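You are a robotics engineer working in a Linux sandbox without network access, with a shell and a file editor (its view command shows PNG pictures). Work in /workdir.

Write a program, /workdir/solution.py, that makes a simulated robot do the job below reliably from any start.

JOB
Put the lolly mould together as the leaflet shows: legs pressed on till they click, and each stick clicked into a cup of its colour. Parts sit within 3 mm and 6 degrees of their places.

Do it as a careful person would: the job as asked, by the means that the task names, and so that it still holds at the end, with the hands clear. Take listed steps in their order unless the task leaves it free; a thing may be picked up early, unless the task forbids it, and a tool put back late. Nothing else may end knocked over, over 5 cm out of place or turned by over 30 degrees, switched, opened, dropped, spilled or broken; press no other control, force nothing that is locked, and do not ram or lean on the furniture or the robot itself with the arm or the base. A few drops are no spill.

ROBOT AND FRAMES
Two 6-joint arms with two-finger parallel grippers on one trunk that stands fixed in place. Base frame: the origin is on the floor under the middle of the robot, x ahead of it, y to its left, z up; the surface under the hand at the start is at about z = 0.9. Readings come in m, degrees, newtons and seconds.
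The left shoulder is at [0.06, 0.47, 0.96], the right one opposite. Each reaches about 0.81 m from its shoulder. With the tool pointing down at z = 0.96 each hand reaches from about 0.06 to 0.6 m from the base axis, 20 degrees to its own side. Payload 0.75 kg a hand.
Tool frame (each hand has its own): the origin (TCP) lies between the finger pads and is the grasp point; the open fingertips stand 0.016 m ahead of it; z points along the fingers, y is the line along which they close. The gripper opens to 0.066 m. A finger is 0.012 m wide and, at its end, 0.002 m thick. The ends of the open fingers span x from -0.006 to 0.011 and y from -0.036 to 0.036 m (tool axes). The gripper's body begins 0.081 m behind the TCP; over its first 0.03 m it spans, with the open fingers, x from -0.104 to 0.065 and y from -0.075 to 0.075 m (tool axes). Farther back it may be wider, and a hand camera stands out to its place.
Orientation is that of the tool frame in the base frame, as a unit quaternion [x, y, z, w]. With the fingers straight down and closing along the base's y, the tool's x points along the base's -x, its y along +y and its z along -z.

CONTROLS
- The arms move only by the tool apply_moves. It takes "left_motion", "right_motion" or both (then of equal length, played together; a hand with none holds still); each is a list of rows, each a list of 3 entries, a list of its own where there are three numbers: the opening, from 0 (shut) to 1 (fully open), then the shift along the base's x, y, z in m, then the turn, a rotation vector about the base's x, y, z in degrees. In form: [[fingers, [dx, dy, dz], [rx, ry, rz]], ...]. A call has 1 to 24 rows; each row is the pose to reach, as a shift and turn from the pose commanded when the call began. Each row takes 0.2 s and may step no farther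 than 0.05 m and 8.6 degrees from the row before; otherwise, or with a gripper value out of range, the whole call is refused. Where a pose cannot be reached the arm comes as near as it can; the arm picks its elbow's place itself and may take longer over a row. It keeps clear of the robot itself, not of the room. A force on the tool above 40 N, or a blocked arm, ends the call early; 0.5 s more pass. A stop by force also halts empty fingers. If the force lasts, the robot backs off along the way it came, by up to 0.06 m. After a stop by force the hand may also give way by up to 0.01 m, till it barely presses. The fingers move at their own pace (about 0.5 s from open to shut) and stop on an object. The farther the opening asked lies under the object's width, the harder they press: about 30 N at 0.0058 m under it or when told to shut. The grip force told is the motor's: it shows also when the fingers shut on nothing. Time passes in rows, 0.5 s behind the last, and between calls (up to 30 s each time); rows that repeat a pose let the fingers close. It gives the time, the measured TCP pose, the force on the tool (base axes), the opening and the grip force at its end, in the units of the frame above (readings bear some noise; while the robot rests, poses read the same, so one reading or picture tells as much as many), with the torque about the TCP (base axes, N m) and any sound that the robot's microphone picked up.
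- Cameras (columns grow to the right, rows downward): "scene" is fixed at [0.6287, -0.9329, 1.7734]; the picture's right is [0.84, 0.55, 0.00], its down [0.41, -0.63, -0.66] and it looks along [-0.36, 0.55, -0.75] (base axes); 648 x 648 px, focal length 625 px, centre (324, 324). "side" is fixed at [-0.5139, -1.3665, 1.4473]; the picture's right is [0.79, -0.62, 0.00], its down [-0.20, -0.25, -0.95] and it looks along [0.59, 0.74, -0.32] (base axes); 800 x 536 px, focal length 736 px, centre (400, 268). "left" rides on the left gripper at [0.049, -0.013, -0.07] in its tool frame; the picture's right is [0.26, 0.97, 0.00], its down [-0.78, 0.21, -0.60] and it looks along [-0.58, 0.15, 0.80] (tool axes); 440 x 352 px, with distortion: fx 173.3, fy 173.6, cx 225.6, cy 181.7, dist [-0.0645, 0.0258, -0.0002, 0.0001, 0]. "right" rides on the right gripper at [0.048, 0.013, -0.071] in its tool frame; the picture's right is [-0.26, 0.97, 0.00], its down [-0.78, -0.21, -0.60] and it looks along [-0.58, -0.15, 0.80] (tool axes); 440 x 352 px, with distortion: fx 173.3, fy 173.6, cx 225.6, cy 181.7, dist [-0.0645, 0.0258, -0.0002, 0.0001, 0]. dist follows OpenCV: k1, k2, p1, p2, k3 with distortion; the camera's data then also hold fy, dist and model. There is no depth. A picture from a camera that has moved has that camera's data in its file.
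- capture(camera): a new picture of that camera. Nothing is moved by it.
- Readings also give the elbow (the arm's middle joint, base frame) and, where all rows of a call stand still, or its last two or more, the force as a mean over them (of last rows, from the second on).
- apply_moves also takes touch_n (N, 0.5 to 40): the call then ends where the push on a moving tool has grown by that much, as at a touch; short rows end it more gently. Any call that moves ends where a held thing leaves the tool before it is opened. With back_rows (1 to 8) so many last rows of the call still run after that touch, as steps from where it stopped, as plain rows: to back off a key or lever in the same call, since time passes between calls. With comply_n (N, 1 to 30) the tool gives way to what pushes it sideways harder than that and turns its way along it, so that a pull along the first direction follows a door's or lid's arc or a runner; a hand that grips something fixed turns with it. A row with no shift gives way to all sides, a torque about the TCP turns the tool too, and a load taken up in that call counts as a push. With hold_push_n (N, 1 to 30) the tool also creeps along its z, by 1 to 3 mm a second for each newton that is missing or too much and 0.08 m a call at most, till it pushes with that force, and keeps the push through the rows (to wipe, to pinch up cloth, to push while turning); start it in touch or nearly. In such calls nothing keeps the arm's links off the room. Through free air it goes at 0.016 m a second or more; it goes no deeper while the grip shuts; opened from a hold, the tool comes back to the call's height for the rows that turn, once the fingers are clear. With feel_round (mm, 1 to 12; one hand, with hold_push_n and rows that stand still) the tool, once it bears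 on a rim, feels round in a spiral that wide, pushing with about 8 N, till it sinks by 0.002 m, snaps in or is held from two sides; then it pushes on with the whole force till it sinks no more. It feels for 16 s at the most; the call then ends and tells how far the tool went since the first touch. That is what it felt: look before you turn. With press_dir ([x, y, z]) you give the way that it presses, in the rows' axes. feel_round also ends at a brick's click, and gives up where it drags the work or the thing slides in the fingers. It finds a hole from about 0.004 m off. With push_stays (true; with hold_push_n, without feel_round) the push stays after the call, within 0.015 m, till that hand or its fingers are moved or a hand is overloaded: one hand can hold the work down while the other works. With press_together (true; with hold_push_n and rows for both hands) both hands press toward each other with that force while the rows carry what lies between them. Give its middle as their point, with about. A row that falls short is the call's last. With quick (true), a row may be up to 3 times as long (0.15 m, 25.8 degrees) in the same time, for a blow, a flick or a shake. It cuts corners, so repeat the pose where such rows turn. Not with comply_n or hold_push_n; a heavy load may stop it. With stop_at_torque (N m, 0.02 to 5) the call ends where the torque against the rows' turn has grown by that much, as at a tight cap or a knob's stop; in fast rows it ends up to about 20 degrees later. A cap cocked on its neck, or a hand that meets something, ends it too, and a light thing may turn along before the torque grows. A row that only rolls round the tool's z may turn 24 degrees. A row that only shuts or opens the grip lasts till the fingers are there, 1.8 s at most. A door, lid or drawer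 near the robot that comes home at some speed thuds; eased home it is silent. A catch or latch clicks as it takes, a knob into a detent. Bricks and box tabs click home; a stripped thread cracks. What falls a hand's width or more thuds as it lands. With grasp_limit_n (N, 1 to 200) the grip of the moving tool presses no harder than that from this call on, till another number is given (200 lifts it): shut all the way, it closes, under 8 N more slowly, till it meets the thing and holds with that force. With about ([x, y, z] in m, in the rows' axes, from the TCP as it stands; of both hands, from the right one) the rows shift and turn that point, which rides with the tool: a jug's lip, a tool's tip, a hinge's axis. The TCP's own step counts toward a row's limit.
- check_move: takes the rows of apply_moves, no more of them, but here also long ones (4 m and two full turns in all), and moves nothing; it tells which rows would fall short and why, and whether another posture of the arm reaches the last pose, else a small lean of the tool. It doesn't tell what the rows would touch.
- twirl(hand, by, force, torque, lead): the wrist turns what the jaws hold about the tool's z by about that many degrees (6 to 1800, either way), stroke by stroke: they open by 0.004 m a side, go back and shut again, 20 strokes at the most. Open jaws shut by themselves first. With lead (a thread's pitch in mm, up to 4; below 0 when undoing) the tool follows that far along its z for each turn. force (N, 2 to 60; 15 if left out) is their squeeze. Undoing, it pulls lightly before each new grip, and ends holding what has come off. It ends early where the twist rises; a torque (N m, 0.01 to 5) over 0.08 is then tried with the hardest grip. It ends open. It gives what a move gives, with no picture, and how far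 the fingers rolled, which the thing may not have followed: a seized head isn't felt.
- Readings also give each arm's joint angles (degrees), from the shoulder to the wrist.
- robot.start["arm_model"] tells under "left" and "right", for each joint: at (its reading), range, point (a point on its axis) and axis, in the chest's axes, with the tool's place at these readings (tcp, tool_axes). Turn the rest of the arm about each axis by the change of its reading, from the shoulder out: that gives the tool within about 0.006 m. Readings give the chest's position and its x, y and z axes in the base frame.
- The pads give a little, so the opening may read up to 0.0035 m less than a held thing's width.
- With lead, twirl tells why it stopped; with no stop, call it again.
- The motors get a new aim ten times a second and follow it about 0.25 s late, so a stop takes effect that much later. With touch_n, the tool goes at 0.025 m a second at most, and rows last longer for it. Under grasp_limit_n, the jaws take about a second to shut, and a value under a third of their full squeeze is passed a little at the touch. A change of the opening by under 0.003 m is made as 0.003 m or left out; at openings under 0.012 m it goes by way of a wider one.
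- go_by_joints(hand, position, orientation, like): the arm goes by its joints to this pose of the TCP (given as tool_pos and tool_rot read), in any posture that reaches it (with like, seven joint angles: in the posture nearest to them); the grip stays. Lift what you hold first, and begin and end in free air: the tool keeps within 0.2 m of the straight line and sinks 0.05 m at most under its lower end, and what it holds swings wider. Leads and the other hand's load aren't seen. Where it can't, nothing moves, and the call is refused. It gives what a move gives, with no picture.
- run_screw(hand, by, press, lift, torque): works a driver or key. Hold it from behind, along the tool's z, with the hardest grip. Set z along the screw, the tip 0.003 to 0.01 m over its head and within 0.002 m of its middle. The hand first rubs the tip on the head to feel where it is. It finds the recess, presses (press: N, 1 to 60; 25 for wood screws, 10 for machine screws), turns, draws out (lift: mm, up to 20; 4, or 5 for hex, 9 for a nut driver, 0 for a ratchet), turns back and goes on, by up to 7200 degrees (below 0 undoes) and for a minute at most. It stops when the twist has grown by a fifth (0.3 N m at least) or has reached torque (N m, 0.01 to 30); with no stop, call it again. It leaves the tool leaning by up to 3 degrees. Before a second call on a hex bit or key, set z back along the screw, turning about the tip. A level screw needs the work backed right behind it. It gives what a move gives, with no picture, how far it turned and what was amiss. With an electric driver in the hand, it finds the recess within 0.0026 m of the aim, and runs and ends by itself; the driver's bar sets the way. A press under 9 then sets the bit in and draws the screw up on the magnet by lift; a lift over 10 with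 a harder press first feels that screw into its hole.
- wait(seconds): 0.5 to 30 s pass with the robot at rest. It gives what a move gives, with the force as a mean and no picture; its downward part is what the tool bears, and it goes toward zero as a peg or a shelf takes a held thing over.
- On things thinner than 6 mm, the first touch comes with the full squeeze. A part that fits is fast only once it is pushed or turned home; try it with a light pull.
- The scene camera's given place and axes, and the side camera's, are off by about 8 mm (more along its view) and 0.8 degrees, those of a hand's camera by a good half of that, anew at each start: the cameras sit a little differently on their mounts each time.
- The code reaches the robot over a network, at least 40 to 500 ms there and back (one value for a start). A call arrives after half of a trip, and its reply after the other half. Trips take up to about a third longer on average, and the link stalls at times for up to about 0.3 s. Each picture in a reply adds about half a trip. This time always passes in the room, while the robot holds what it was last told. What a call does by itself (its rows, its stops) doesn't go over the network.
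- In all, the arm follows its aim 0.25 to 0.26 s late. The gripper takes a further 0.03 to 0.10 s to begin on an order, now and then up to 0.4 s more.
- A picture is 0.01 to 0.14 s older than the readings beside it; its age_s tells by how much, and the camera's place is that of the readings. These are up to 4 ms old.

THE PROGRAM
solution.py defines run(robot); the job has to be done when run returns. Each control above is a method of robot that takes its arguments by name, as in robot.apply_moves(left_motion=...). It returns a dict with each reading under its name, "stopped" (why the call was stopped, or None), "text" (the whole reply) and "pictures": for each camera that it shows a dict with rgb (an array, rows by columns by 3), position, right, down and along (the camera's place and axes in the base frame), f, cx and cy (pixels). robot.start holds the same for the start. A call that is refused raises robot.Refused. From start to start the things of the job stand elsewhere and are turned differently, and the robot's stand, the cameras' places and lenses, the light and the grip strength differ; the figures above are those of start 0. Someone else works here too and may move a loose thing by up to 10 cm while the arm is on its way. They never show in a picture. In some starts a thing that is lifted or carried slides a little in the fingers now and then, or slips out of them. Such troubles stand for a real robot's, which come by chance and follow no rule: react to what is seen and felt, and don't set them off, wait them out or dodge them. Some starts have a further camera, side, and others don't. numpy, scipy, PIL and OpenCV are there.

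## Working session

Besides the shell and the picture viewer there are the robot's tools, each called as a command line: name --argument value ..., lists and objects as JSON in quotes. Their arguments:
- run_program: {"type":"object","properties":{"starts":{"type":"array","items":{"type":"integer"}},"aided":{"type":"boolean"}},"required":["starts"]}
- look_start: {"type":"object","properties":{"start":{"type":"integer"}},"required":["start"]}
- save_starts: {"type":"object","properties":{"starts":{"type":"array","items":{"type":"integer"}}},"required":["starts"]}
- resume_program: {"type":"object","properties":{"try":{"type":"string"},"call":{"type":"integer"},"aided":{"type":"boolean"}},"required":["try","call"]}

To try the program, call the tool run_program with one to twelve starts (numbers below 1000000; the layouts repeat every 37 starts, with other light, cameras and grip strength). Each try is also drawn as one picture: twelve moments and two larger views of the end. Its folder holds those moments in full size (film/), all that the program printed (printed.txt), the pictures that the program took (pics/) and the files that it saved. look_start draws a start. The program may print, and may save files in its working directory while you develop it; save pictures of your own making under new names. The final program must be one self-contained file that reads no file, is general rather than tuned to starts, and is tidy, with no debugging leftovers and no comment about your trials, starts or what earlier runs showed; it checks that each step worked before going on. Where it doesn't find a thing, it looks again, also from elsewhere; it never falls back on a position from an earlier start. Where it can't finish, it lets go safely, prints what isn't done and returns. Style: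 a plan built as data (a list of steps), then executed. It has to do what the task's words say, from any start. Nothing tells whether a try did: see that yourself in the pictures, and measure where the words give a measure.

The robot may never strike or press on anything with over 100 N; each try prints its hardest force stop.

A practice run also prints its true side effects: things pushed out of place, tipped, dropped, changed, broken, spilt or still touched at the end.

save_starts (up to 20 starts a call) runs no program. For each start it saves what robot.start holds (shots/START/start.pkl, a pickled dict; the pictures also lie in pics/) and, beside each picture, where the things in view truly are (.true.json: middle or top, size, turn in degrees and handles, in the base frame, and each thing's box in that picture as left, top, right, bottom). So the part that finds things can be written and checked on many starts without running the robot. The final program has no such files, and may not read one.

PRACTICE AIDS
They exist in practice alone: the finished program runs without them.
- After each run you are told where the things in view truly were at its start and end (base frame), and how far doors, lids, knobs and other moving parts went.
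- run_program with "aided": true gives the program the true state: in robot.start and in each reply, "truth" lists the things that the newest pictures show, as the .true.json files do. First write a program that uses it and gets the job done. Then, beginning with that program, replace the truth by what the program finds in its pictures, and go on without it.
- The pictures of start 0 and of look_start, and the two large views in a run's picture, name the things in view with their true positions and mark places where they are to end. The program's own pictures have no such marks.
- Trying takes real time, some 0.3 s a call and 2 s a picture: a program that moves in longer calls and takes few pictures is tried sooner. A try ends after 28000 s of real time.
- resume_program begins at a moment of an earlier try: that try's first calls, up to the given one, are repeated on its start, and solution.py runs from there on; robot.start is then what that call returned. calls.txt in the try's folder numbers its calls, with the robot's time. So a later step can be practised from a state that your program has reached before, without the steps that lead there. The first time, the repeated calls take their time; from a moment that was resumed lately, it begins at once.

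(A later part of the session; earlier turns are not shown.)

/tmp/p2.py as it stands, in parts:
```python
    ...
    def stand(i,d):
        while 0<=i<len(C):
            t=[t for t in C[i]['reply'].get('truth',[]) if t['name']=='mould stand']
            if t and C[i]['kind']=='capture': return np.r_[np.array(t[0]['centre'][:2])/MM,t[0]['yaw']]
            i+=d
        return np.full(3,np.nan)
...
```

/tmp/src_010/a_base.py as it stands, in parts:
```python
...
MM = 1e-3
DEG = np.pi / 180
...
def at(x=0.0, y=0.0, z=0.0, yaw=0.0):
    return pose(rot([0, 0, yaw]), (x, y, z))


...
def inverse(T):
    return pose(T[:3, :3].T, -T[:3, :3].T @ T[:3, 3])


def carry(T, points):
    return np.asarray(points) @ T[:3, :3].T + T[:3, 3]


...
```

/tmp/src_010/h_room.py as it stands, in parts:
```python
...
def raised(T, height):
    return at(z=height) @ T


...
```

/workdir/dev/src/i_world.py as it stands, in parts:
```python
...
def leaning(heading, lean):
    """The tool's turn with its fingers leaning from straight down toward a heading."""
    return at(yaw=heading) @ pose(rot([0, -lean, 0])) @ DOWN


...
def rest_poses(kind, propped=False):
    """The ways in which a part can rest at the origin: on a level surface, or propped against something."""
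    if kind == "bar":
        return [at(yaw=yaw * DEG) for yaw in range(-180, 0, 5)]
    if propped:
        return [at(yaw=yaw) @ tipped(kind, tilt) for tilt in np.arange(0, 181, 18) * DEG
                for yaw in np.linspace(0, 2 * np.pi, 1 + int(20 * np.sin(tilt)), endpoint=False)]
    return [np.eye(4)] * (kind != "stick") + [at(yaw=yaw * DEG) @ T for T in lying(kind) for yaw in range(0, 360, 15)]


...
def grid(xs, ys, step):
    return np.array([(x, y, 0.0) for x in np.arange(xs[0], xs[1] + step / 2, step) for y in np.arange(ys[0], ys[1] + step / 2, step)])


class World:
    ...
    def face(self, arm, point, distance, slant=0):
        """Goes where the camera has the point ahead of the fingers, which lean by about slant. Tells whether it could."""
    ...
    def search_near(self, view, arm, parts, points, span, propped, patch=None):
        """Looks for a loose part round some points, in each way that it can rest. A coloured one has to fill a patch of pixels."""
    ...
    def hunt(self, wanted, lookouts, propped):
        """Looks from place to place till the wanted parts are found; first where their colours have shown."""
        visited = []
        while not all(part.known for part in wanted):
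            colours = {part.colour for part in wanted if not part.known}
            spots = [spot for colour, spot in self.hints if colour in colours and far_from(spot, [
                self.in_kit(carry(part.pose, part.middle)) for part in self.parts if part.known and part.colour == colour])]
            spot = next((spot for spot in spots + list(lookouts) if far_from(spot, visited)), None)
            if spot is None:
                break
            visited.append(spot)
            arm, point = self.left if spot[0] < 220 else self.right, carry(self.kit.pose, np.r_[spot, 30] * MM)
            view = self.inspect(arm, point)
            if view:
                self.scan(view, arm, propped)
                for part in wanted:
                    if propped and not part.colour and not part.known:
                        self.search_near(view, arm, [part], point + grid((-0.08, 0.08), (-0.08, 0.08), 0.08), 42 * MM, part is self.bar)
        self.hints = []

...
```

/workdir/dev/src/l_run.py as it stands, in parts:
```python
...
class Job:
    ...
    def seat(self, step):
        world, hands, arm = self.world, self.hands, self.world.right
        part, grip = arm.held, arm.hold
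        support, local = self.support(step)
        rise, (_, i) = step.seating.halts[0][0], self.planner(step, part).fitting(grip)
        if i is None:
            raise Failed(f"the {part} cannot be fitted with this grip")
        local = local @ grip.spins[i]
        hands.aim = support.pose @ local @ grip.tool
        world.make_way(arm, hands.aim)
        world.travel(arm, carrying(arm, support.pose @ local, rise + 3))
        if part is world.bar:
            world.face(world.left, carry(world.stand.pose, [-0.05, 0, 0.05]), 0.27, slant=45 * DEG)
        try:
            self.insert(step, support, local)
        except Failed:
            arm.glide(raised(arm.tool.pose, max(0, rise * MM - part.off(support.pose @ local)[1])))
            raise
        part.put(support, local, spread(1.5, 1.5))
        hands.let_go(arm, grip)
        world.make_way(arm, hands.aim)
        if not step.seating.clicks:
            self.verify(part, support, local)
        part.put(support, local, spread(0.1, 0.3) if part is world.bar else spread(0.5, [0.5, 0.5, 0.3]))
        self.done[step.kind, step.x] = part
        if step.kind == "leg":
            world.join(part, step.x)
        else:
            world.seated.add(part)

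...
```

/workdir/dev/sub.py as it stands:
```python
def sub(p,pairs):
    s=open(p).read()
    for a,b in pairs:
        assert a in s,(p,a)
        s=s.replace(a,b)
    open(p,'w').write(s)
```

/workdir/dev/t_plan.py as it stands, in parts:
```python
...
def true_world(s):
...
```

```bash
cd /workdir/dev; python3 - <<'E'
from sub import sub
sub('src/i_world.py',[('''    if propped:
        return [at(yaw=yaw) @ tipped''','''    if propped and kind != "leg":
        return [at(yaw=yaw) @ tipped'''),
('''                for part in wanted:
                    if propped and not part.colour and not part.known:
                        self.search_near(view, arm, [part], point + grid((-0.08, 0.08), (-0.08, 0.08), 0.08), 42 * MM, part is self.bar)
''','''                for part, tilted in product(wanted, (False, True)):
                    if propped and not part.colour and not part.known:
                        self.search_near(view, arm, [part], point + grid((-0.08, 0.08), (-0.08, 0.08), 0.08), 42 * MM, tilted)
''')])
E
cat t_plan.py | head -40
cat > t_face.py <<'E'
from t_plan import *
np.set_printoptions(precision=0,suppress=True)
for s in range(37):
    W=true_world(s); out=[]
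    for z,slant in ((0.05,45),(0.07,36)):
        got=[]
        W.try_travel=lambda arm,T: got.append(T) or True
        W.right.tool.anchor=raised(W.stand.pose,.135)@leaning(np.pi/2,25*DEG)
        W.face(W.left,carry(W.stand.pose,[-0.05,0,z]),0.27,slant=slant*DEG)
        if not got: out.append(None); continue
        c=carry(inverse(W.stand.pose),(got[0]@W.left.camera.local)[:3,3])/MM
        out.append((c,round(np.degrees(np.arctan2(c[2]-143,np.hypot(c[0],c[1]))))))
    print(s,out)
E
python3 t_face.py
```

```text
from lib import *
from t_world import CUPC,STC
import sys
class Fake:
    class Refused(Exception): pass
    def __init__(s,d): s.start=d
def things(s):
    th={}
    for f in glob.glob(f'/workdir/shots/{s}/pics/*.true.json'):
        j=json.load(open(f))
        for t in (j if isinstance(j,list) else j['things']): th[(t['name'],tuple(t['centre']))]=t
    return list(th.values())
def lying_pose(t):
    # truth yaw of a lying stick: heading of its own x axis; both senses are tried by the caller
    T=at(yaw=(t['yaw']+LY)*DEG)@lying('stick')[0]; c=carry(T,[0,0,.0475]); return shifted(T,np.r_[np.array(t['centre'][:2])-c[:2],TABLE])
LY=0
def true_world(s):
    d=pickle.load(open(f'/workdir/shots/{s}/start.pkl','rb')); W=World(Fake(d)); th=things(s); z=spread(0,0)
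    bar=[truth_pose(t)[1] for t in th if t['name']=='holder bar'][0]; K=at(*bar[:2,3],TABLE,yaw_of(bar))
    W.kit.put(None,K,z); W.surroundings.put(W.kit,np.eye(4),z); W.bar.put(W.kit,at(z=.014),z)
    loose=[]
    def new(k,c): return next(p for p in W.parts if not p.known and p.kind==k and (c=='?' or p.colour==c))
    for t in th:
        k,T=truth_pose(t)
        if k=='stand': W.stand.put(None,at(*T[:2,3],TABLE,(yaw_of(T)%np.pi)-np.pi),z)
        elif k=='leg': new(k,None).put(None,T,z)
        elif k in('cup','stick'):
            if T is None: loose.append((k,lying_pose(t))); continue
            x,y,_=(inverse(K)@T)[:3,3]/MM; sl=min(KIT_SLOTS,key=lambda v:abs(v-x))
            if abs(sl-x)<4 and abs(y-KIT_ROWS[k])<4: new(k,(CUPC if k=='cup' else STC)[sl]).put(None,T,z)
            else: loose.append((k,T))
    for k,T in loose: new(k,'?').put(None,T,z)
    return W
def seats():
    b=STAND_FLOOR+SHOULDER; c=b+BAR_TOP-COLLAR; order=list(zip(CUP_HOLES,COLOURS*2))
    return ([('leg',None,at(x*MM,0,STAND_FLOOR*MM),.022) for x in PEGS[::-1]]+[('bar',None,at(z=b*MM),.025)]
      +[('cup',col,at(x*MM,0,c*MM+.003),.073) for x,col in order]+[('stick',col,at(x*MM,0,(c+CUP_TOP-DISC)*MM),.064) for x,col in order])
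def lean_of(T): return np.degrees(np.arctan2(T[2,0],-T[2,2]))
if __name__=='__main__':
  for s in map(int,sys.argv[1:]):
0 [(array([-237.,  -92.,  221.]), 17), (array([-237.,  -92.,  241.]), 21)]
1 [(array([-248., -139.,  170.]), 5), (array([-248., -139.,  190.]), 9)]
2 [(array([-245., -143.,  170.]), 5), (array([-245., -143.,  190.]), 9)]
3 [(array([-217., -125.,  221.]), 17), (array([-217., -125.,  241.]), 21)]
4 [(array([-234.,  -99.,  221.]), 17), (array([-234.,  -99.,  241.]), 21)]
5 [(array([-221., -119.,  221.]), 17), (array([-221., -119.,  241.]), 21)]
6 [(array([-251., -134.,  170.]), 5), (array([-251., -134.,  190.]), 9)]
7 [(array([-225., -114.,  221.]), 17), (array([-225., -114.,  241.]), 21)]
8 [(array([-231., -104.,  221.]), 17), (array([-231., -104.,  241.]), 21)]
9 [(array([-232., -103.,  221.]), 17), (array([-232., -103.,  241.]), 21)]
10 [(array([-230., -105.,  221.]), 17), (array([-230., -105.,  241.]), 21)]
11 [(array([-251., -134.,  170.]), 5), (array([-251., -134.,  190.]), 9)]
12 [(array([-278.,  -80.,  170.]), 5), (array([-278.,  -80.,  190.]), 9)]
13 [(array([-226., -111.,  221.]), 17), (array([-226., -111.,  241.]), 21)]
14 [(array([-234., -157.,  170.]), 6), (array([-247.,  -67.,  241.]), 21)]
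15 [(array([-228., -108.,  221.]), 17), (array([-228., -108.,  241.]), 21)]
16 [(array([-226., -111.,  221.]), 17), (array([-226., -111.,  241.]), 21)]
17 [(array([-214., -129.,  221.]), 17), (array([-214., -129.,  241.]), 22)]
18 [(array([-269., -102.,  170.]), 5), (array([-269., -102.,  190.]), 9)]
19 [(array([-237.,  -92.,  221.]), 17), (array([-237.,  -92.,  241.]), 21)]
20 [(array([-262., -117.,  170.]), 5), (array([-262., -117.,  190.]), 9)]
21 [(array([-228., -109.,  221.]), 17), (array([-228., -109.,  241.]), 21)]
22 [(array([-273.,  -93.,  170.]), 5), (array([-273.,  -93.,  190.]), 9)]
23 [(array([-245., -143.,  170.]), 5), (array([-245., -143.,  190.]), 9)]
24 [(array([-252., -132.,  170.]), 5), (array([-252., -132.,  190.]), 9)]
25 [(array([-269., -103.,  170.]), 5), (array([-269., -103.,  190.]), 9)]
26 [(array([-226., -111.,  221.]), 17), (array([-226., -111.,  241.]), 21)]
27 [(array([-235.,  -97.,  221.]), 17), (array([-235.,  -97.,  241.]), 21)]
28 [(array([-225., -113.,  221.]), 17), (array([-225., -113.,  241.]), 21)]
29 [(array([-224., -168.,  170.]), 6), (array([-224., -168.,  190.]), 10)]
30 [(array([-242.,  -81.,  221.]), 17), (array([-242.,  -81.,  241.]), 21)]
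31 [(array([-267., -106.,  170.]), 5), (array([-267., -106.,  190.]), 9)]
32 [(array([-232., -159.,  170.]), 6), (array([-232., -159.,  190.]), 10)]
33 [(array([-268., -105.,  170.]), 5), (array([-268., -105.,  190.]), 9)]
34 [(array([-241., -148.,  170.]), 5), (array([-214., -129.,  241.]), 22)]
35 [(array([-262., -116.,  170.]), 5), (array([-262., -116.,  190.]), 9)]
36 [(array([-244.,  -76.,  221.]), 17), (array([-244.,  -76.,  241.]), 21)]
```

```bash
cd /workdir/dev; python3 - <<'E'
from sub import sub
sub('src/l_run.py',[('[-0.05, 0, 0.05]), 0.27, slant=45 * DEG)','[-0.05, 0, 0.08]), 0.27, slant=36 * DEG)')])
E
(python3 mock.py 1 & python3 mock.py 33; wait); python3 build.py
```

```text
1 cpu 78 calls 264 pics 80 robot 600 s []
33 cpu 82 calls 232 pics 72 robot 526 s []
2112 lines
```

run_program --starts '[75,76,77,78,80,81]' --aided false

```text
start 75: the program ran to its end; ended at 999 s after 431 calls; force stops 0; side effects: none; picture: runs/011_start75/film.png
truly, at the start (base frame, m): mould stand middle [0.47, -0.24, 0.908], turned -90.0 degrees; holder bar middle [0.393, 0.178, 0.919], turned -88.0 degrees; lolly cup middle [0.513, 0.212, 0.943], turned -88.0 degrees; lolly cup middle [0.518, 0.032, 0.943], turned -88.0 degrees; lolly cup middle [0.509, 0.332, 0.943], turned -88.0 degrees; lolly cup middle [0.514, 0.152, 0.943], turned -88.0 degrees; lolly cup middle [0.511, 0.272, 0.943], turned -88.0 degrees; lolly cup middle [0.516, 0.092, 0.943], turned -88.0 degrees; stand leg middle [0.384, 0.369, 0.955], turned -88.0 degrees; stand leg middle [0.396, -0.013, 0.955], turned -88.0 degrees; lolly stick middle [0.358, -0.111, 0.92], turned 61.0 degrees; lolly stick middle [0.451, 0.27, 0.951], turned -88.0 degrees; lolly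 stick middle [0.454, 0.15, 0.951], turned -88.0 degrees; lolly stick middle [0.449, 0.33, 0.951], turned -88.0 degrees; lolly stick middle [0.458, 0.03, 0.951], turned -88.0 degrees; lolly stick middle [0.453, 0.21, 0.951], turned -88.0 degrees
truly, at the end (base frame, m): mould stand middle [0.478, -0.233, 0.908], turned -90.0 degrees; holder bar middle [0.478, -0.232, 0.991], turned 90.0 degrees; lolly cup middle [0.478, -0.21, 0.971], turned -104.0 degrees; lolly cup middle [0.479, -0.298, 0.971], turned -75.0 degrees; lolly cup middle [0.477, -0.122, 0.971], turned -130.0 degrees; lolly cup middle [0.478, -0.343, 0.971], turned -152.0 degrees; lolly cup middle [0.479, -0.165, 0.971], turned -158.0 degrees; lolly cup middle [0.479, -0.254, 0.971], turned -110.0 degrees; stand leg middle [0.479, -0.087, 0.953], turned -90.0 degrees; stand leg middle [0.478, -0.379, 0.953], turned 150.0 degrees; lolly stick middle [0.478, -0.343, 1.006], turned 106.0 degrees; lolly stick middle [0.479, -0.165, 1.006], turned -150.0 degrees; lolly stick middle [0.479, -0.254, 1.006], turned -121.0 degrees; lolly stick middle [0.478, -0.21, 1.006], turned -119.0 degrees; lolly stick middle [0.479, -0.298, 1.006], turned -121.0 degrees; lolly stick middle [0.477, -0.122, 1.006], turned 90.0 degrees
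leg at -146 mm: a move was refused: row 1 steps farther than a row can; nothing moved
bar at 0 mm: the left arm stopped: stopped in row 6 (left hand): the held thing left the tool; the commanded pose is now the measured one
The mould is put together.
calls 430 robot s 998.5 real s 2168

start 76: the program ran to its end; ended at 814 s after 403 calls; force stops 0; side effects: none; picture: runs/011_start76/film.png
truly, at the start (base frame, m): mould stand middle [0.483, -0.225, 0.908], turned -90.0 degrees; holder bar middle [0.406, 0.17, 0.919], turned -90.0 degrees; lolly cup middle [0.527, 0.2, 0.943], turned -90.0 degrees; lolly cup middle [0.527, 0.02, 0.943], turned -90.0 degrees; lolly cup middle [0.527, 0.32, 0.943], turned -90.0 degrees; lolly cup middle [0.527, 0.14, 0.943], turned -90.0 degrees; lolly cup middle [0.527, 0.26, 0.943], turned -90.0 degrees; lolly cup middle [0.527, 0.08, 0.943], turned -90.0 degrees; stand leg middle [0.403, 0.361, 0.955], turned -90.0 degrees; stand leg middle [0.403, -0.021, 0.955], turned -90.0 degrees; lolly stick middle [0.467, 0.08, 0.951], turned -90.0 degrees; lolly stick middle [0.467, 0.26, 0.951], turned -90.0 degrees; lolly stick middle [0.467, 0.14, 0.951], turned -90.0 degrees; lolly stick middle [0.467, 0.32, 0.951], turned -90.0 degrees; lolly stick middle [0.375, -0.113, 0.92], turned 53.0 degrees; lolly stick middle [0.467, 0.2, 0.951], turned -90.0 degrees
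truly, at the end (base frame, m): mould stand middle [0.486, -0.219, 0.908], turned -91.0 degrees; holder bar middle [0.486, -0.218, 0.991], turned -91.0 degrees; lolly cup middle [0.486, -0.195, 0.971], turned -106.0 degrees; lolly cup middle [0.485, -0.285, 0.971], turned -154.0 degrees; lolly cup middle [0.488, -0.109, 0.971], turned -132.0 degrees; lolly cup middle [0.483, -0.328, 0.971], turned -154.0 degrees; lolly cup middle [0.486, -0.151, 0.971], turned -155.0 degrees; lolly cup middle [0.486, -0.239, 0.971], turned -118.0 degrees; stand leg middle [0.488, -0.073, 0.953], turned -76.0 degrees; stand leg middle [0.485, -0.365, 0.953], turned 134.0 degrees; lolly stick middle [0.483, -0.328, 1.006], turned -136.0 degrees; lolly stick middle [0.486, -0.151, 1.006], turned -152.0 degrees; lolly stick middle [0.486, -0.239, 1.006], turned 149.0 degrees; lolly stick middle [0.486, -0.195, 1.006], turned -122.0 degrees; lolly stick middle [0.485, -0.285, 1.006], turned 88.0 degrees; lolly stick middle [0.488, -0.109, 1.006], turned 148.0 degrees
teal stick at 110 mm: a move was refused: row 6 steps farther than a row can; nothing moved
The mould is put together.
calls 402 robot s 814.1 real s 1891

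start 77: the program ran to its end; ended at 748 s after 385 calls; force stops 0; side effects: none; picture: runs/011_start77/film.png
truly, at the start (base frame, m): mould stand middle [0.351, -0.213, 0.908], turned -98.0 degrees; holder bar middle [0.293, 0.231, 0.919], turned -92.0 degrees; lolly cup middle [0.415, 0.257, 0.943], turned -92.0 degrees; lolly cup middle [0.41, 0.077, 0.943], turned -92.0 degrees; lolly cup middle [0.483, 0.181, 0.939], turned -3.0 degrees; lolly cup middle [0.413, 0.197, 0.943], turned -92.0 degrees; lolly cup middle [0.417, 0.317, 0.943], turned -92.0 degrees; lolly cup middle [0.25, -0.075, 0.939], turned 83.0 degrees; stand leg middle [0.296, 0.422, 0.955], turned -92.0 degrees; stand leg middle [0.285, 0.04, 0.955], turned -92.0 degrees; lolly stick middle [0.352, 0.139, 0.951], turned -92.0 degrees; lolly stick middle [0.357, 0.319, 0.951], turned -92.0 degrees; lolly stick middle [0.353, 0.199, 0.951], turned -92.0 degrees; lolly stick middle [0.359, 0.379, 0.951], turned -92.0 degrees; lolly stick middle [0.35, 0.079, 0.951], turned -92.0 degrees; lolly stick middle [0.355, 0.259, 0.951], turned -92.0 degrees
truly, at the end (base frame, m): mould stand middle [0.358, -0.206, 0.908], turned -99.0 degrees; holder bar middle [0.357, -0.206, 0.991], turned -99.0 degrees; lolly cup middle [0.36, -0.185, 0.971], turned -102.0 degrees; lolly cup middle [0.347, -0.273, 0.971], turned 140.0 degrees; lolly cup middle [0.373, -0.098, 0.971], turned -12.0 degrees; lolly cup middle [0.339, -0.316, 0.971], turned -156.0 degrees; lolly cup middle [0.367, -0.14, 0.971], turned -127.0 degrees; lolly cup middle [0.353, -0.227, 0.971], turned 72.0 degrees; stand leg middle [0.379, -0.062, 0.953], turned -113.0 degrees; stand leg middle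 [0.336, -0.351, 0.953], turned 96.0 degrees; lolly stick middle [0.339, -0.316, 1.006], turned -145.0 degrees; lolly stick middle [0.367, -0.14, 1.006], turned -143.0 degrees; lolly stick middle [0.353, -0.227, 1.006], turned 141.0 degrees; lolly stick middle [0.36, -0.185, 1.006], turned -69.0 degrees; lolly stick middle [0.347, -0.273, 1.006], turned -98.0 degrees; lolly stick middle [0.373, -0.098, 1.006], turned 141.0 degrees
The mould is put together.
calls 385 robot s 748.2 real s 1860

start 78: the program ran to its end; ended at 841 s after 345 calls; force stops 0; side effects: none; picture: runs/011_start78/film.png
truly, at the start (base frame, m): mould stand middle [0.374, -0.23, 0.908], turned -89.0 degrees; holder bar middle [0.306, 0.17, 0.919], turned -90.0 degrees; lolly cup middle [0.427, 0.2, 0.943], turned -90.0 degrees; lolly cup middle [0.289, -0.082, 0.939], turned 164.0 degrees; lolly cup middle [0.427, 0.32, 0.943], turned -90.0 degrees; lolly cup middle [0.427, 0.14, 0.943], turned -90.0 degrees; lolly cup middle [0.427, 0.26, 0.943], turned -90.0 degrees; lolly cup middle [0.427, 0.08, 0.943], turned -90.0 degrees; stand leg middle [0.303, 0.361, 0.955], turned -90.0 degrees; stand leg middle [0.303, -0.021, 0.955], turned -90.0 degrees; lolly stick middle [0.367, 0.08, 0.951], turned -90.0 degrees; lolly stick middle [0.367, 0.26, 0.951], turned -90.0 degrees; lolly stick middle [0.367, 0.14, 0.951], turned -90.0 degrees; lolly stick middle [0.367, 0.32, 0.951], turned -90.0 degrees; lolly stick middle [0.367, 0.02, 0.951], turned -90.0 degrees; lolly stick middle [0.367, 0.2, 0.951], turned -90.0 degrees
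truly, at the end (base frame, m): mould stand middle [0.379, -0.221, 0.908], turned -89.0 degrees; holder bar middle [0.378, -0.22, 0.991], turned -88.0 degrees; lolly cup middle [0.378, -0.198, 0.971], turned -57.0 degrees; lolly cup middle [0.379, -0.284, 0.971], turned 160.0 degrees; lolly cup middle [0.375, -0.109, 0.971], turned -116.0 degrees; lolly cup middle [0.382, -0.329, 0.971], turned -107.0 degrees; lolly cup middle [0.376, -0.153, 0.971], turned -56.0 degrees; lolly cup middle [0.379, -0.243, 0.971], turned -59.0 degrees; stand leg middle [0.375, -0.075, 0.953], turned -110.0 degrees; stand leg middle [0.382, -0.367, 0.953], turned 136.0 degrees; lolly stick middle [0.382, -0.329, 1.006], turned -119.0 degrees; lolly stick middle [0.376, -0.153, 1.006], turned -134.0 degrees; lolly stick middle [0.379, -0.243, 1.006], turned -149.0 degrees; lolly stick middle [0.378, -0.198, 1.006], turned -103.0 degrees; lolly stick middle [0.379, -0.284, 1.006], turned -134.0 degrees; lolly stick middle [0.375, -0.109, 1.006], turned -178.0 degrees
The mould is put together.
calls 345 robot s 840.5 real s 1966

start 80: the program ran to its end; ended at 832 s after 408 calls; force stops 0; side effects: none; picture: runs/011_start80/film.png
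truly, at the start (base frame, m): mould stand middle [0.427, -0.324, 0.908], turned -94.0 degrees; holder bar middle [0.342, 0.071, 0.919], turned -87.0 degrees; lolly cup middle [0.462, 0.106, 0.943], turned -87.0 degrees; lolly cup middle [0.317, -0.188, 0.939], turned -27.0 degrees; lolly cup middle [0.457, 0.226, 0.943], turned -87.0 degrees; lolly cup middle [0.465, 0.046, 0.943], turned -87.0 degrees; lolly cup middle [0.459, 0.166, 0.943], turned -87.0 degrees; lolly cup middle [0.467, -0.014, 0.943], turned -87.0 degrees; stand leg middle [0.331, 0.261, 0.955], turned -87.0 degrees; stand leg middle [0.348, -0.12, 0.955], turned -87.0 degrees; lolly stick middle [0.317, -0.253, 0.92], turned 137.0 degrees; lolly stick middle [0.399, 0.163, 0.951], turned -87.0 degrees; lolly stick middle [0.405, 0.044, 0.951], turned -87.0 degrees; lolly stick middle [0.397, 0.223, 0.951], turned -87.0 degrees; lolly stick middle [0.41, -0.076, 0.951], turned -87.0 degrees; lolly stick middle [0.402, 0.104, 0.951], turned -87.0 degrees
truly, at the end (base frame, m): mould stand middle [0.434, -0.316, 0.908], turned -93.0 degrees; holder bar middle [0.433, -0.315, 0.991], turned -93.0 degrees; lolly cup middle [0.435, -0.292, 0.971], turned -122.0 degrees; lolly cup middle [0.436, -0.249, 0.971], turned -15.0 degrees; lolly cup middle [0.439, -0.204, 0.971], turned -140.0 degrees; lolly cup middle [0.425, -0.426, 0.971], turned -115.0 degrees; lolly cup middle [0.428, -0.38, 0.971], turned -75.0 degrees; lolly cup middle [0.432, -0.338, 0.971], turned -79.0 degrees; stand leg middle [0.442, -0.17, 0.953], turned 161.0 degrees; stand leg middle [0.425, -0.461, 0.953], turned 147.0 degrees; lolly stick middle [0.425, -0.426, 1.006], turned -152.0 degrees; lolly stick middle [0.436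, -0.249, 1.006], turned -153.0 degrees; lolly stick middle [0.432, -0.338, 1.006], turned -138.0 degrees; lolly stick middle [0.435, -0.292, 1.006], turned -123.0 degrees; lolly stick middle [0.428, -0.38, 1.006], turned -123.0 degrees; lolly stick middle [0.439, -0.204, 1.006], turned 177.0 degrees
pink cup at -110 mm: the pink cup has slid in the fingers
yellow cup at 66 mm: no cup could be taken
The mould is put together.
calls 408 robot s 831.7 real s 1973

start 81: the program ran to its end; ended at 849 s after 389 calls; force stops 0; side effects: none; picture: runs/011_start81/film.png
truly, at the start (base frame, m): mould stand middle [0.363, -0.198, 0.908], turned -94.0 degrees; holder bar middle [0.28, 0.233, 0.919], turned -90.0 degrees; lolly cup middle [0.401, 0.263, 0.943], turned -90.0 degrees; lolly cup middle [0.401, 0.083, 0.943], turned -90.0 degrees; lolly cup middle [0.4, 0.383, 0.943], turned -90.0 degrees; lolly cup middle [0.401, 0.203, 0.943], turned -90.0 degrees; lolly cup middle [0.401, 0.323, 0.943], turned -90.0 degrees; lolly cup middle [0.401, 0.143, 0.943], turned -90.0 degrees; stand leg middle [0.276, 0.424, 0.955], turned -90.0 degrees; stand leg middle [0.277, 0.042, 0.955], turned -90.0 degrees; lolly stick middle [0.341, 0.143, 0.951], turned -90.0 degrees; lolly stick middle [0.341, 0.323, 0.951], turned -90.0 degrees; lolly stick middle [0.341, 0.203, 0.951], turned -90.0 degrees; lolly stick middle [0.34, 0.383, 0.951], turned -90.0 degrees; lolly stick middle [0.341, 0.083, 0.951], turned -90.0 degrees; lolly stick middle [0.341, 0.263, 0.951], turned -90.0 degrees
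truly, at the end (base frame, m): mould stand middle [0.372, -0.198, 0.908], turned -94.0 degrees; holder bar middle [0.371, -0.198, 0.991], turned -94.0 degrees; lolly cup middle [0.372, -0.176, 0.971], turned -58.0 degrees; lolly cup middle [0.366, -0.264, 0.971], turned 142.0 degrees; lolly cup middle [0.379, -0.089, 0.971], turned -123.0 degrees; lolly cup middle [0.362, -0.307, 0.971], turned -139.0 degrees; lolly cup middle [0.376, -0.131, 0.971], turned -113.0 degrees; lolly cup middle [0.37, -0.219, 0.971], turned -125.0 degrees; stand leg middle [0.383, -0.052, 0.953], turned -125.0 degrees; stand leg middle [0.361, -0.344, 0.953], turned 131.0 degrees; lolly stick middle [0.362, -0.307, 1.006], turned -153.0 degrees; lolly stick middle [0.376, -0.131, 1.006], turned -155.0 degrees; lolly stick middle [0.37, -0.219, 1.006], turned 160.0 degrees; lolly stick middle [0.372, -0.176, 1.006], turned -64.0 degrees; lolly stick middle [0.366, -0.264, 1.006], turned -139.0 degrees; lolly stick middle [0.379, -0.089, 1.006], turned 146.0 degrees
pink cup at 22 mm: the pink cup is not where it was
pink cup at 22 mm: the pink cup has slid in the fingers
The mould is put together.
calls 389 robot s 849.1 real s 2029
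```

View /workdir/runs/011_start75/film.png

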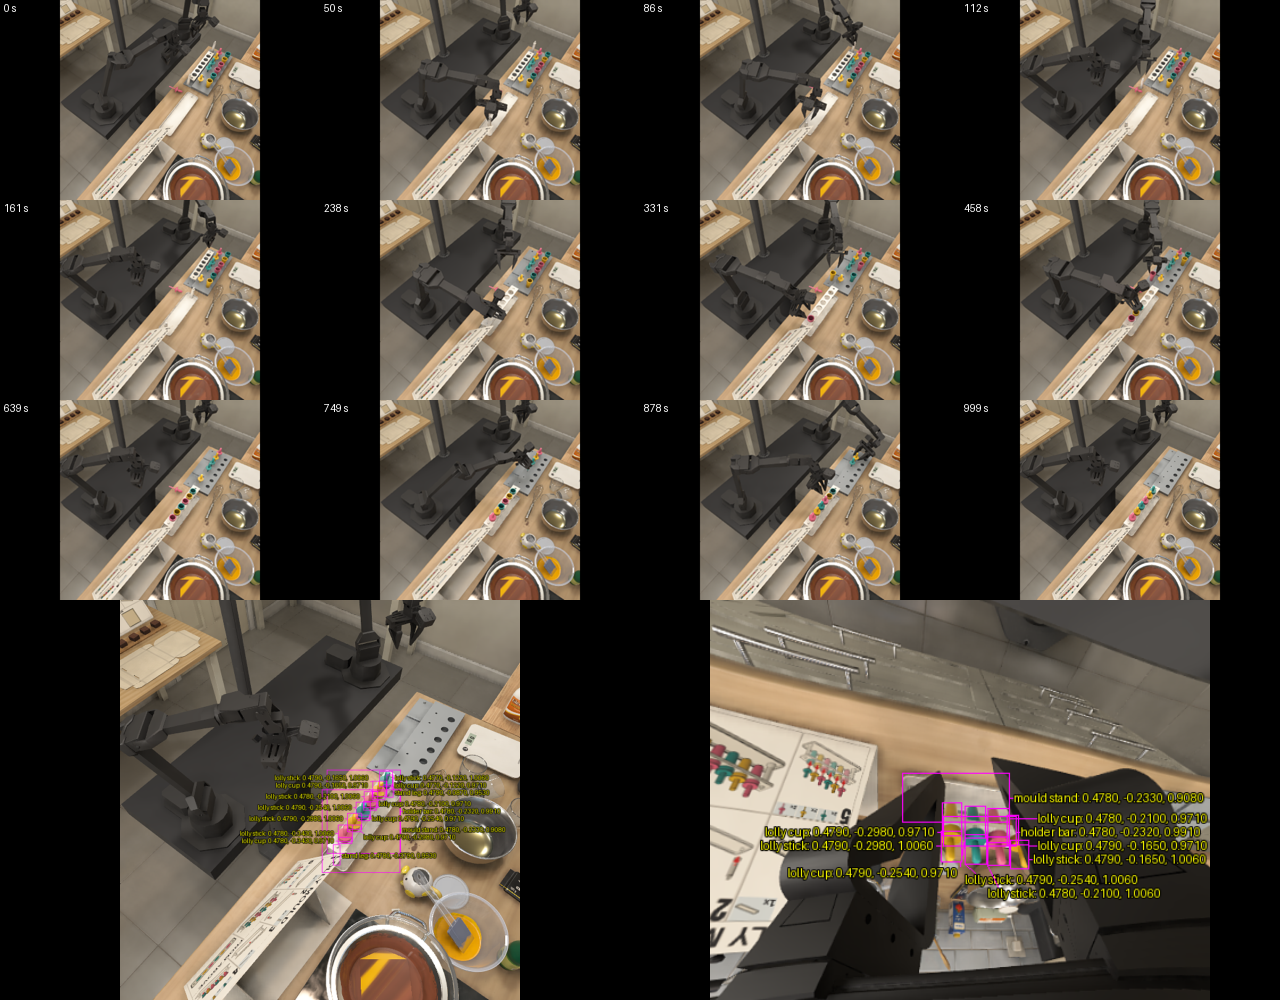

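```bash
cd /workdir/runs; ls 011_start75 011_start75/film; for r in 011_start75 011_start76 011_start80 011_start81; do echo == $r; grep -n -B9 -A7 "FAILED" $r/trace.txt | cut -c1-200; done
```

```text
011_start75:
calls.txt
film
film.png
log.pkl
pics
printed.txt
solution.py
trace.txt

011_start75/film:
00_0s.png
01_50s.png
02_86s.png
03_112s.png
04_161s.png
05_238s.png
06_331s.png
07_458s.png
08_639s.png
09_749s.png
10_878s.png
11_999s.png
== 011_start75
56-  36    76    glide r miss [-1.1  0.5  2.1] [ 0.  -0.2 -0.2] F [-0.4 -0.5 -3.4]
57-  36    76 FETCH leg at -146 mm real 178
58-  36    76  take left leg lean 42 w 18 [386.8 368.6 906.1]
59-  38    80    watch l bar 1.00/174/1.6 kit 0.85/115/1.6 leg 0.81/84/1.3 err [ 1.2 -0.8 -3.5] [-1.2  0.9  0.4] 
60-  39    83    glide l miss [ 1.1  0.1 -3.3] [0.1 0.1 0.7] F [-3.2  1.6  0.6]
61-  40    84    glide l miss [ 0.4  0.1 -0.5] [-0.1  0.1  0.6] F [-0.4 -0.6 -4.9]
62-  41    86    grip l gap 16.2 F [-1.  -1.2 -0.6]
63-  42    88    glide l miss [-2.4 -0.7 -0.7] [-0.1  0.1 -0.9] F [-0.3 -0.7 -4.5]
64-  42    88  set down [408.2 -61.6 899.9]
65:  44   100 !! FAILED a move was refused: row 1 steps farther than a row can; nothing moved
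66-  45   102    grip l gap 16.2 F [ 3.6 -7.   1.9]
67-  45   102 FETCH leg at -146 mm real 230
68-  45   102  set down [378.1 -62.3 899.9]
69-  47   105    watch l stand 0.95/96/1.4 kit 1.00/66/1.4 leg 0.90/90/1.3 err [ 1.3 -1.  -3.4] [-3.1  5.4 -1.6]  held [-0.   1.2  0. ] [1.  0.  3.6]
70-  47   105    off 3.9 up 27.4 tilt 0.9 [ 3.8  0.7 27.4]
71-  48   108    glide l miss [ 0.9 -1.1  0.3] [-0.5 -0.3  0. ] F [-1.5  4.1  3.3]
72-  49   110    grip l gap 32.4 F [-1.   0.2  1. ]
--
94-  66   144    glide r miss [ 0.2 -0.7  0.3] [ 0.2 -0.1 -0.1] F [-0.5  0.7 -4.1]
95-  66   144 FETCH bar at 0 mm real 325
96-  66   144  take left bar lean 12 w 14 [396.4 177.8 913.9]
97-  68   148    watch l bar 1.00/293/0.8 kit 0.93/108/2.9 err [ 2.2  0.4 -2.8] [-2.1 -1.6  0.8] 
98-  69   151    glide l miss [-0.6  1.3 -2. ] [-0.   0.1  0.1] F [ 0.5 -1.5  2.8]
99-  70   153    grip l gap 10.2 F [-0.6 -2.2  5. ]
100-  71   154    glide l miss [ 0.4  0.  -1.9] [ 0.2 -0.1  0.1] F [ 1.1 -0.9 -4.9]
101-  71   154  hand over
102-  73   161    REPLY stopped in row 6 (left hand): the held thing left the tool; the commanded pose is now the measured one ['stopped in row 6 (left hand): the held thing left the tool; the command
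103:  73   161 !! FAILED the left arm stopped: stopped in row 6 (left hand): the held thing left the tool; the commanded pose is now the measured one
104-  74   163    grip l gap 0.0 F [ 0.7 -0.8  0.6]
105-  75   164    grip l gap 27.9 F [0.6 0.5 0.7]
106-  76   166    glide l miss [-1.1  1.5 -1.5] [ 0.1  0.2 -0. ] F [-0.2 -0.2 -3.9]
107-  76   166  inspect left [388.1 172.  929.9]
108-  78   168    watch l kit 0.89/203/0.6 stand 0.90/30/1.7 err [ 2.4  0.8 -1.4] [-3.1 -2.6 -0.6] 
109-  78   168    missing ['bar'] []
110-  78   168    search ['bar'] bar (array([-10.8,   0.2]), array([-0., -0.,  1.]))
== 011_start76
477- 374   751    grip r gap 29.4 F [ 0.1  0.4 -1.4]
478- 375   752    glide r miss [-0.6  2.9  2.6] [ 0.4 -0.5  0.2] F [ 3.   3.1 -1.7]
479- 375   752 FETCH teal stick at 110 mm real 1777
480- 375   752  take left teal stick lean 70 w 39 [465.2 203.6 903.5]
481- 378   764    watch l kit 0.98/657/1.1 stick 0.83/127/1.0 err [-1.7 -0.7  0.4] [-2.9  4.2  6.1] 
482- 379   766    glide l miss [-0.9 -0.7  0.1] [-0.1  0.2 -0.1] F [ 4.7 -7.9 -2.5]
483- 380   768    grip l gap 36.6 F [ 3.7 -7.5  0.2]
484- 381   770    glide l miss [0.3 0.3 1.2] [-0.1 -0.3  0.1] F [ 1.5 -1.4 -3.5]
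485- 381   770  hand over
486: 382   776 !! FAILED a move was refused: row 6 steps farther than a row can; nothing moved
487- 383   778    grip l gap 36.6 F [ 3.4 -3.5 -2.4]
488- 383   778 FETCH teal stick at 110 mm real 1815
489- 383   778  hand over
490- 385   782    watch l kit 0.80/128/0.5 stand 0.77/120/1.0 stick 0.80/183/0.7 err [ 0.2  1.  -0.3] [6.  2.7 0.3]  held [-0.1 -1.4  0.2] [-0.1  0.3  0.8]
491- 387   787    watch r kit 0.99/140/0.5 stick 0.93/71/1.2 err [ 0.4 -1.2 -1.8] [-4.8  2.1  1.1] 
492- 388   789    glide r miss [-0.1 -0.1 -1.6] [ 0.1 -0.1 -0.2] F [ -9.8 -10.1  -3.4]
493- 389   790    grip r gap 13.6 F [-9.6 -7.8 -0.4]
== 011_start80
147- 112   232    grip r gap 36.7 F [5.4 9.2 4.6]
148- 113   234    glide r miss [-0.9 -1.  -5.6] [-0.2  0.8 -0.5] F [-1.2 -0.5 -5.5]
149- 113   234 SEAT pink cup at -110 mm
150- 115   240    watch r bar 0.96/190/1.3 stand 0.83/23/2.1 cup 0.82/96/3.1 err [ 2.4  0.  -7.2] [ 2.5 -6.7 -0.8]  held [-0.1 -4.5  0.1] [ 6.4  0.1 -5.9]
151- 115   240    off 3.8 up 79.4 tilt 5.7 [ 0.2 -3.8 79.4]
152- 116   243    glide r miss [-1.7 -0.9 -1.2] [ 0.1  0.1 -0.1] F [-5.5 -1.1 -4.9]
153- 116   243    off 1.9 up 73.8 tilt 0.1 [-1.8 -0.7 73.8]
154- 117   245    glide r miss [2.1 1.6 2.5] [-0.1 -0.2  0.1] F [-0.6 -1.3  3.5]
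155- 118   245    watch r bar 0.97/284/2.0 stand 0.63/35/1.8! cup 0.79/71/1.0 err [ 2.4 -0.3 -7.1] [ 3.6 -6.5 -1.4]  held [ 0.7 -2.9 -0.3] [ 8.4  0.3 -3.7]
156: 118   245 !! FAILED the pink cup has slid in the fingers
157- 118   245    off 1.8 up 24.4 tilt 1.6 [-1.7 -0.4 24.4]
158- 119   248    glide r miss [-0.5  1.  -2.4] [ 0.1  0.5 -0. ] F [ 0.1 -0.7 -4.8]
159- 120   249    grip r gap 35.2 F [-0.2  0.8 -3.3]
160- 120   249 FETCH pink cup at -110 mm real 582
161- 120   249 SEAT pink cup at -110 mm
162- 122   251    watch r bar 0.99/107/0.6 stand 0.71/14/0.9! cup 0.78/97/1.3 err [ 2.6 -1.3 -6.8] [-0.7 -7.  -1.2]  held [ 0.4 -0.3 -0.2] [ 0.4  0.1 -1.3]
163- 122   251    off 0.6 up 80.6 tilt 0.9 [-0.2 -0.5 80.6]
--
255- 196   407    off 1.5 up 23.4 tilt 0.3 [-1.   1.1 23.4]
256- 197   410    glide r miss [2.1 0.8 0.3] [ 0.2 -0.2 -0.2] F [2.5 1.2 7.7]
257- 197   410    off 2.7 up 2.3 tilt 0.3 [2.4 1.1 2.3]
258- 197   410   PUSHED cup True
259- 198   412    grip r gap 50.2 F [2.3 0.7 6.1]
260- 199   414    glide r miss [0.1 0.6 1.4] [ 0.1 -0.  -0.3] F [-1.4 -0.3 -3.9]
261- 200   414    watch r bar 0.79/147/3.3 stand 0.94/69/1.0 kit 1.00/25/2.6 cup 0.89/37/1.7 err [ 2.7  2.3 -5.4] [ 6.4 -4.9  1.7] 
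262- 200   414    off 0.4 up 2.1 tilt 1.0 [ 0.  -0.4  2.1]
263- 200   414 FETCH yellow cup at 66 mm real 1015
264: 200   414 !! FAILED no cup could be taken
265- 200   414  inspect right [ 313.1 -181.5  929.4]
266- 202   421    watch r stand 0.71/110/1.0 bar 0.93/103/2.3 kit 1.00/53/2.7 err [ 2.4 -3.1 -4.1] [-7.8 -2.7  0.8] 
267- 202   421    search ['yellow cup'] yellow cup (array([256.2, -37.3]), array([0., 0., 1.]))
268- 202   421    missing [] []
269- 202   421 FETCH yellow cup at 66 mm real 1032
270- 202   421  take right yellow cup lean 22 w 36 [ 318.7 -192.5  901.5]
271- 204   428    watch r stand 0.94/86/1.2 kit 0.99/70/0.5 bar 1.00/44/0.8 cup 0.86/73/1.9 err [ 2.8 -0.3 -5.9] [-1.6 -5.9  1.4] 
== 011_start81
209- 175   358    glide l miss [-0.9  0.4 -0.2] [-0.1 -0.3 -0.1] F [ 0.7  1.1 -3.7]
210- 175   358  set down [400.5  79.1 903.5]
211- 177   362    watch l kit 0.96/83/0.5 stand 0.80/65/2.1 cup 0.86/97/1.7 err [-0.6  1.6  1.5] [-1.3  1.1  3.4]  held [ 1.9  1.5 -0.8] [ 0.4 -0.6  0.6]
212- 177   362    off 4.8 up 28.6 tilt 2.5 [-4.3 -2.1 28.6]
213- 178   365    glide l miss [ 2.7 -3.6 13.8] [-1.4 -1.2  0. ] F [ 2.5 -1.8 11.9]
214- 179   368    grip l gap 50.2 F [ 0.9  0.4 -0.4]
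215- 180   369    glide l miss [-2.8  3.6 -9.7] [1.1 1.  0. ] F [ 2.9 -1.6 -2.2]
216- 180   369  take right pink cup lean 42 w 36 [404.8  73.5 903.5]
217- 183   378    watch r kit 0.74/138/0.6 cup 0.30/64/3.0! err [ 1.   1.6 -2.4] [5.9 2.5 5.7] 
218: 183   378 !! FAILED the pink cup is not where it was
219- 183   378  inspect left [404.9  73.4 929.5]
220- 186   385    watch l kit 0.90/192/0.5 stand 0.62/50/0.9! bar 1.00/40/1.2 err [-1.7  0.2  1.1] [-2.8  0.1  1.3] 
221- 186   385    search ['pink cup'] None 
222- 186   385    search ['pink cup'] pink cup (array([146.4, 110.6]), array([-0.2,  0.2,  1. ]))
223- 186   385    missing [] []
224- 186   385 FETCH pink cup at 22 mm real 999
225- 186   385  take right pink cup lean 50 w 36 [397.3  75.6 916.6]
226- 189   400    watch r kit 1.00/89/0.7 cup 0.54/40/1.6! err [ 1.2 -2.1 -2.3] [-0.8  1.9 -2.2] 
227- 190   402    glide r miss [ 0.3  0.5 -1.3] [-0.2 -0.  -0.2] F [ -4.3 -11.   -0.5]
228- 191   404    grip r gap 35.2 F [ -4.9 -11.8  -0.3]
229- 192   406    glide r miss [ 1.2 -0.3 -0. ] [ 0.1 -0.2 -0. ] F [ 0.   1.4 -4.5]
230- 192   406 SEAT pink cup at 22 mm
231- 195   414    watch r bar 0.97/93/0.7 stand 0.97/37/0.8 cup 0.71/103/3.5 err [-1.2 -2.7  0.6] [-3.5 -0.4 -1.3]  held [-0.4 -0.2  0.5] [6.6 0.3 6. ]
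232- 195   414    off 1.6 up 68.2 tilt 1.3 [ 1.5 -0.8 68.2]
233- 196   417    glide r miss [-0.7  1.7 -1.6] [-0.2 -0.   0.1] F [ 1.2 -0.5  1.8]
234- 197   417    watch r bar 0.85/178/0.9 stand 0.75/64/0.7 cup 0.81/61/0.9 err [-1.6 -2.9  0.6] [-3.3  0.4 -1.9]  held [-0.5  0.   0.5] [6.8 0.3 6.2]
235: 197   417 !! FAILED the pink cup has slid in the fingers
236- 197   417    off 2.2 up 23.6 tilt 0.3 [-0.7  2.1 23.6]
237- 198   420    glide r miss [ 0.7  0.  -2.3] [ 0.1  0.  -0.3] F [-4.6 -9.7 -3.6]
238- 199   422    grip r gap 35.2 F [-5.1 -8.6 -4.7]
239- 199   422 FETCH pink cup at 22 mm real 1080
240- 199   422 SEAT pink cup at 22 mm
241- 202   431    watch r bar 1.00/184/0.7 kit 0.96/120/0.8 stand 0.79/29/2.1 cup 0.85/101/0.5 err [ 0.7  1.2 -2.7] [4.8 1.9 2.7]  held [ 0.3  0.7 -0.4] [-0.5 -0.2  1.2]
242- 202   431    off 1.1 up 77.4 tilt 1.0 [-0.9  0.6 77.4]
```

```bash
cd /workdir; python3 - <<'E'
import cv2,glob,numpy as np
ims=[]
for r in sorted(glob.glob('runs/011_*')):
    f=sorted(glob.glob(r+'/film/*.png'))[-1]; im=cv2.imread(f); h,w=im.shape[:2]
    im=im[int(h*.3):int(h*.8),int(w*.3):int(w*.8)]; im=cv2.resize(im,(560,560),interpolation=cv2.INTER_CUBIC); cv2.putText(im,r[-7:],(5,20),0,.7,(255,255,255),2); ims.append(im)
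cv2.imwrite('v/b.png',np.vstack([np.hstack(ims[:3]),np.hstack(ims[3:])]))
E
ls v | head -60; cd dev; python3 show.py 010_start59 376 s=2.5 bare=1 c=1; python3 - <<'E'
import cv2
im=cv2.imread('/workdir/v/a.png'); cv2.imwrite('/workdir/v/a.png',cv2.rotate(im,cv2.ROTATE_180))
E
```

```text
P.json
a.png
b.png
items.pkl
m0.png
m1.png
m2.png
m3.png
play.npy
src_005
```

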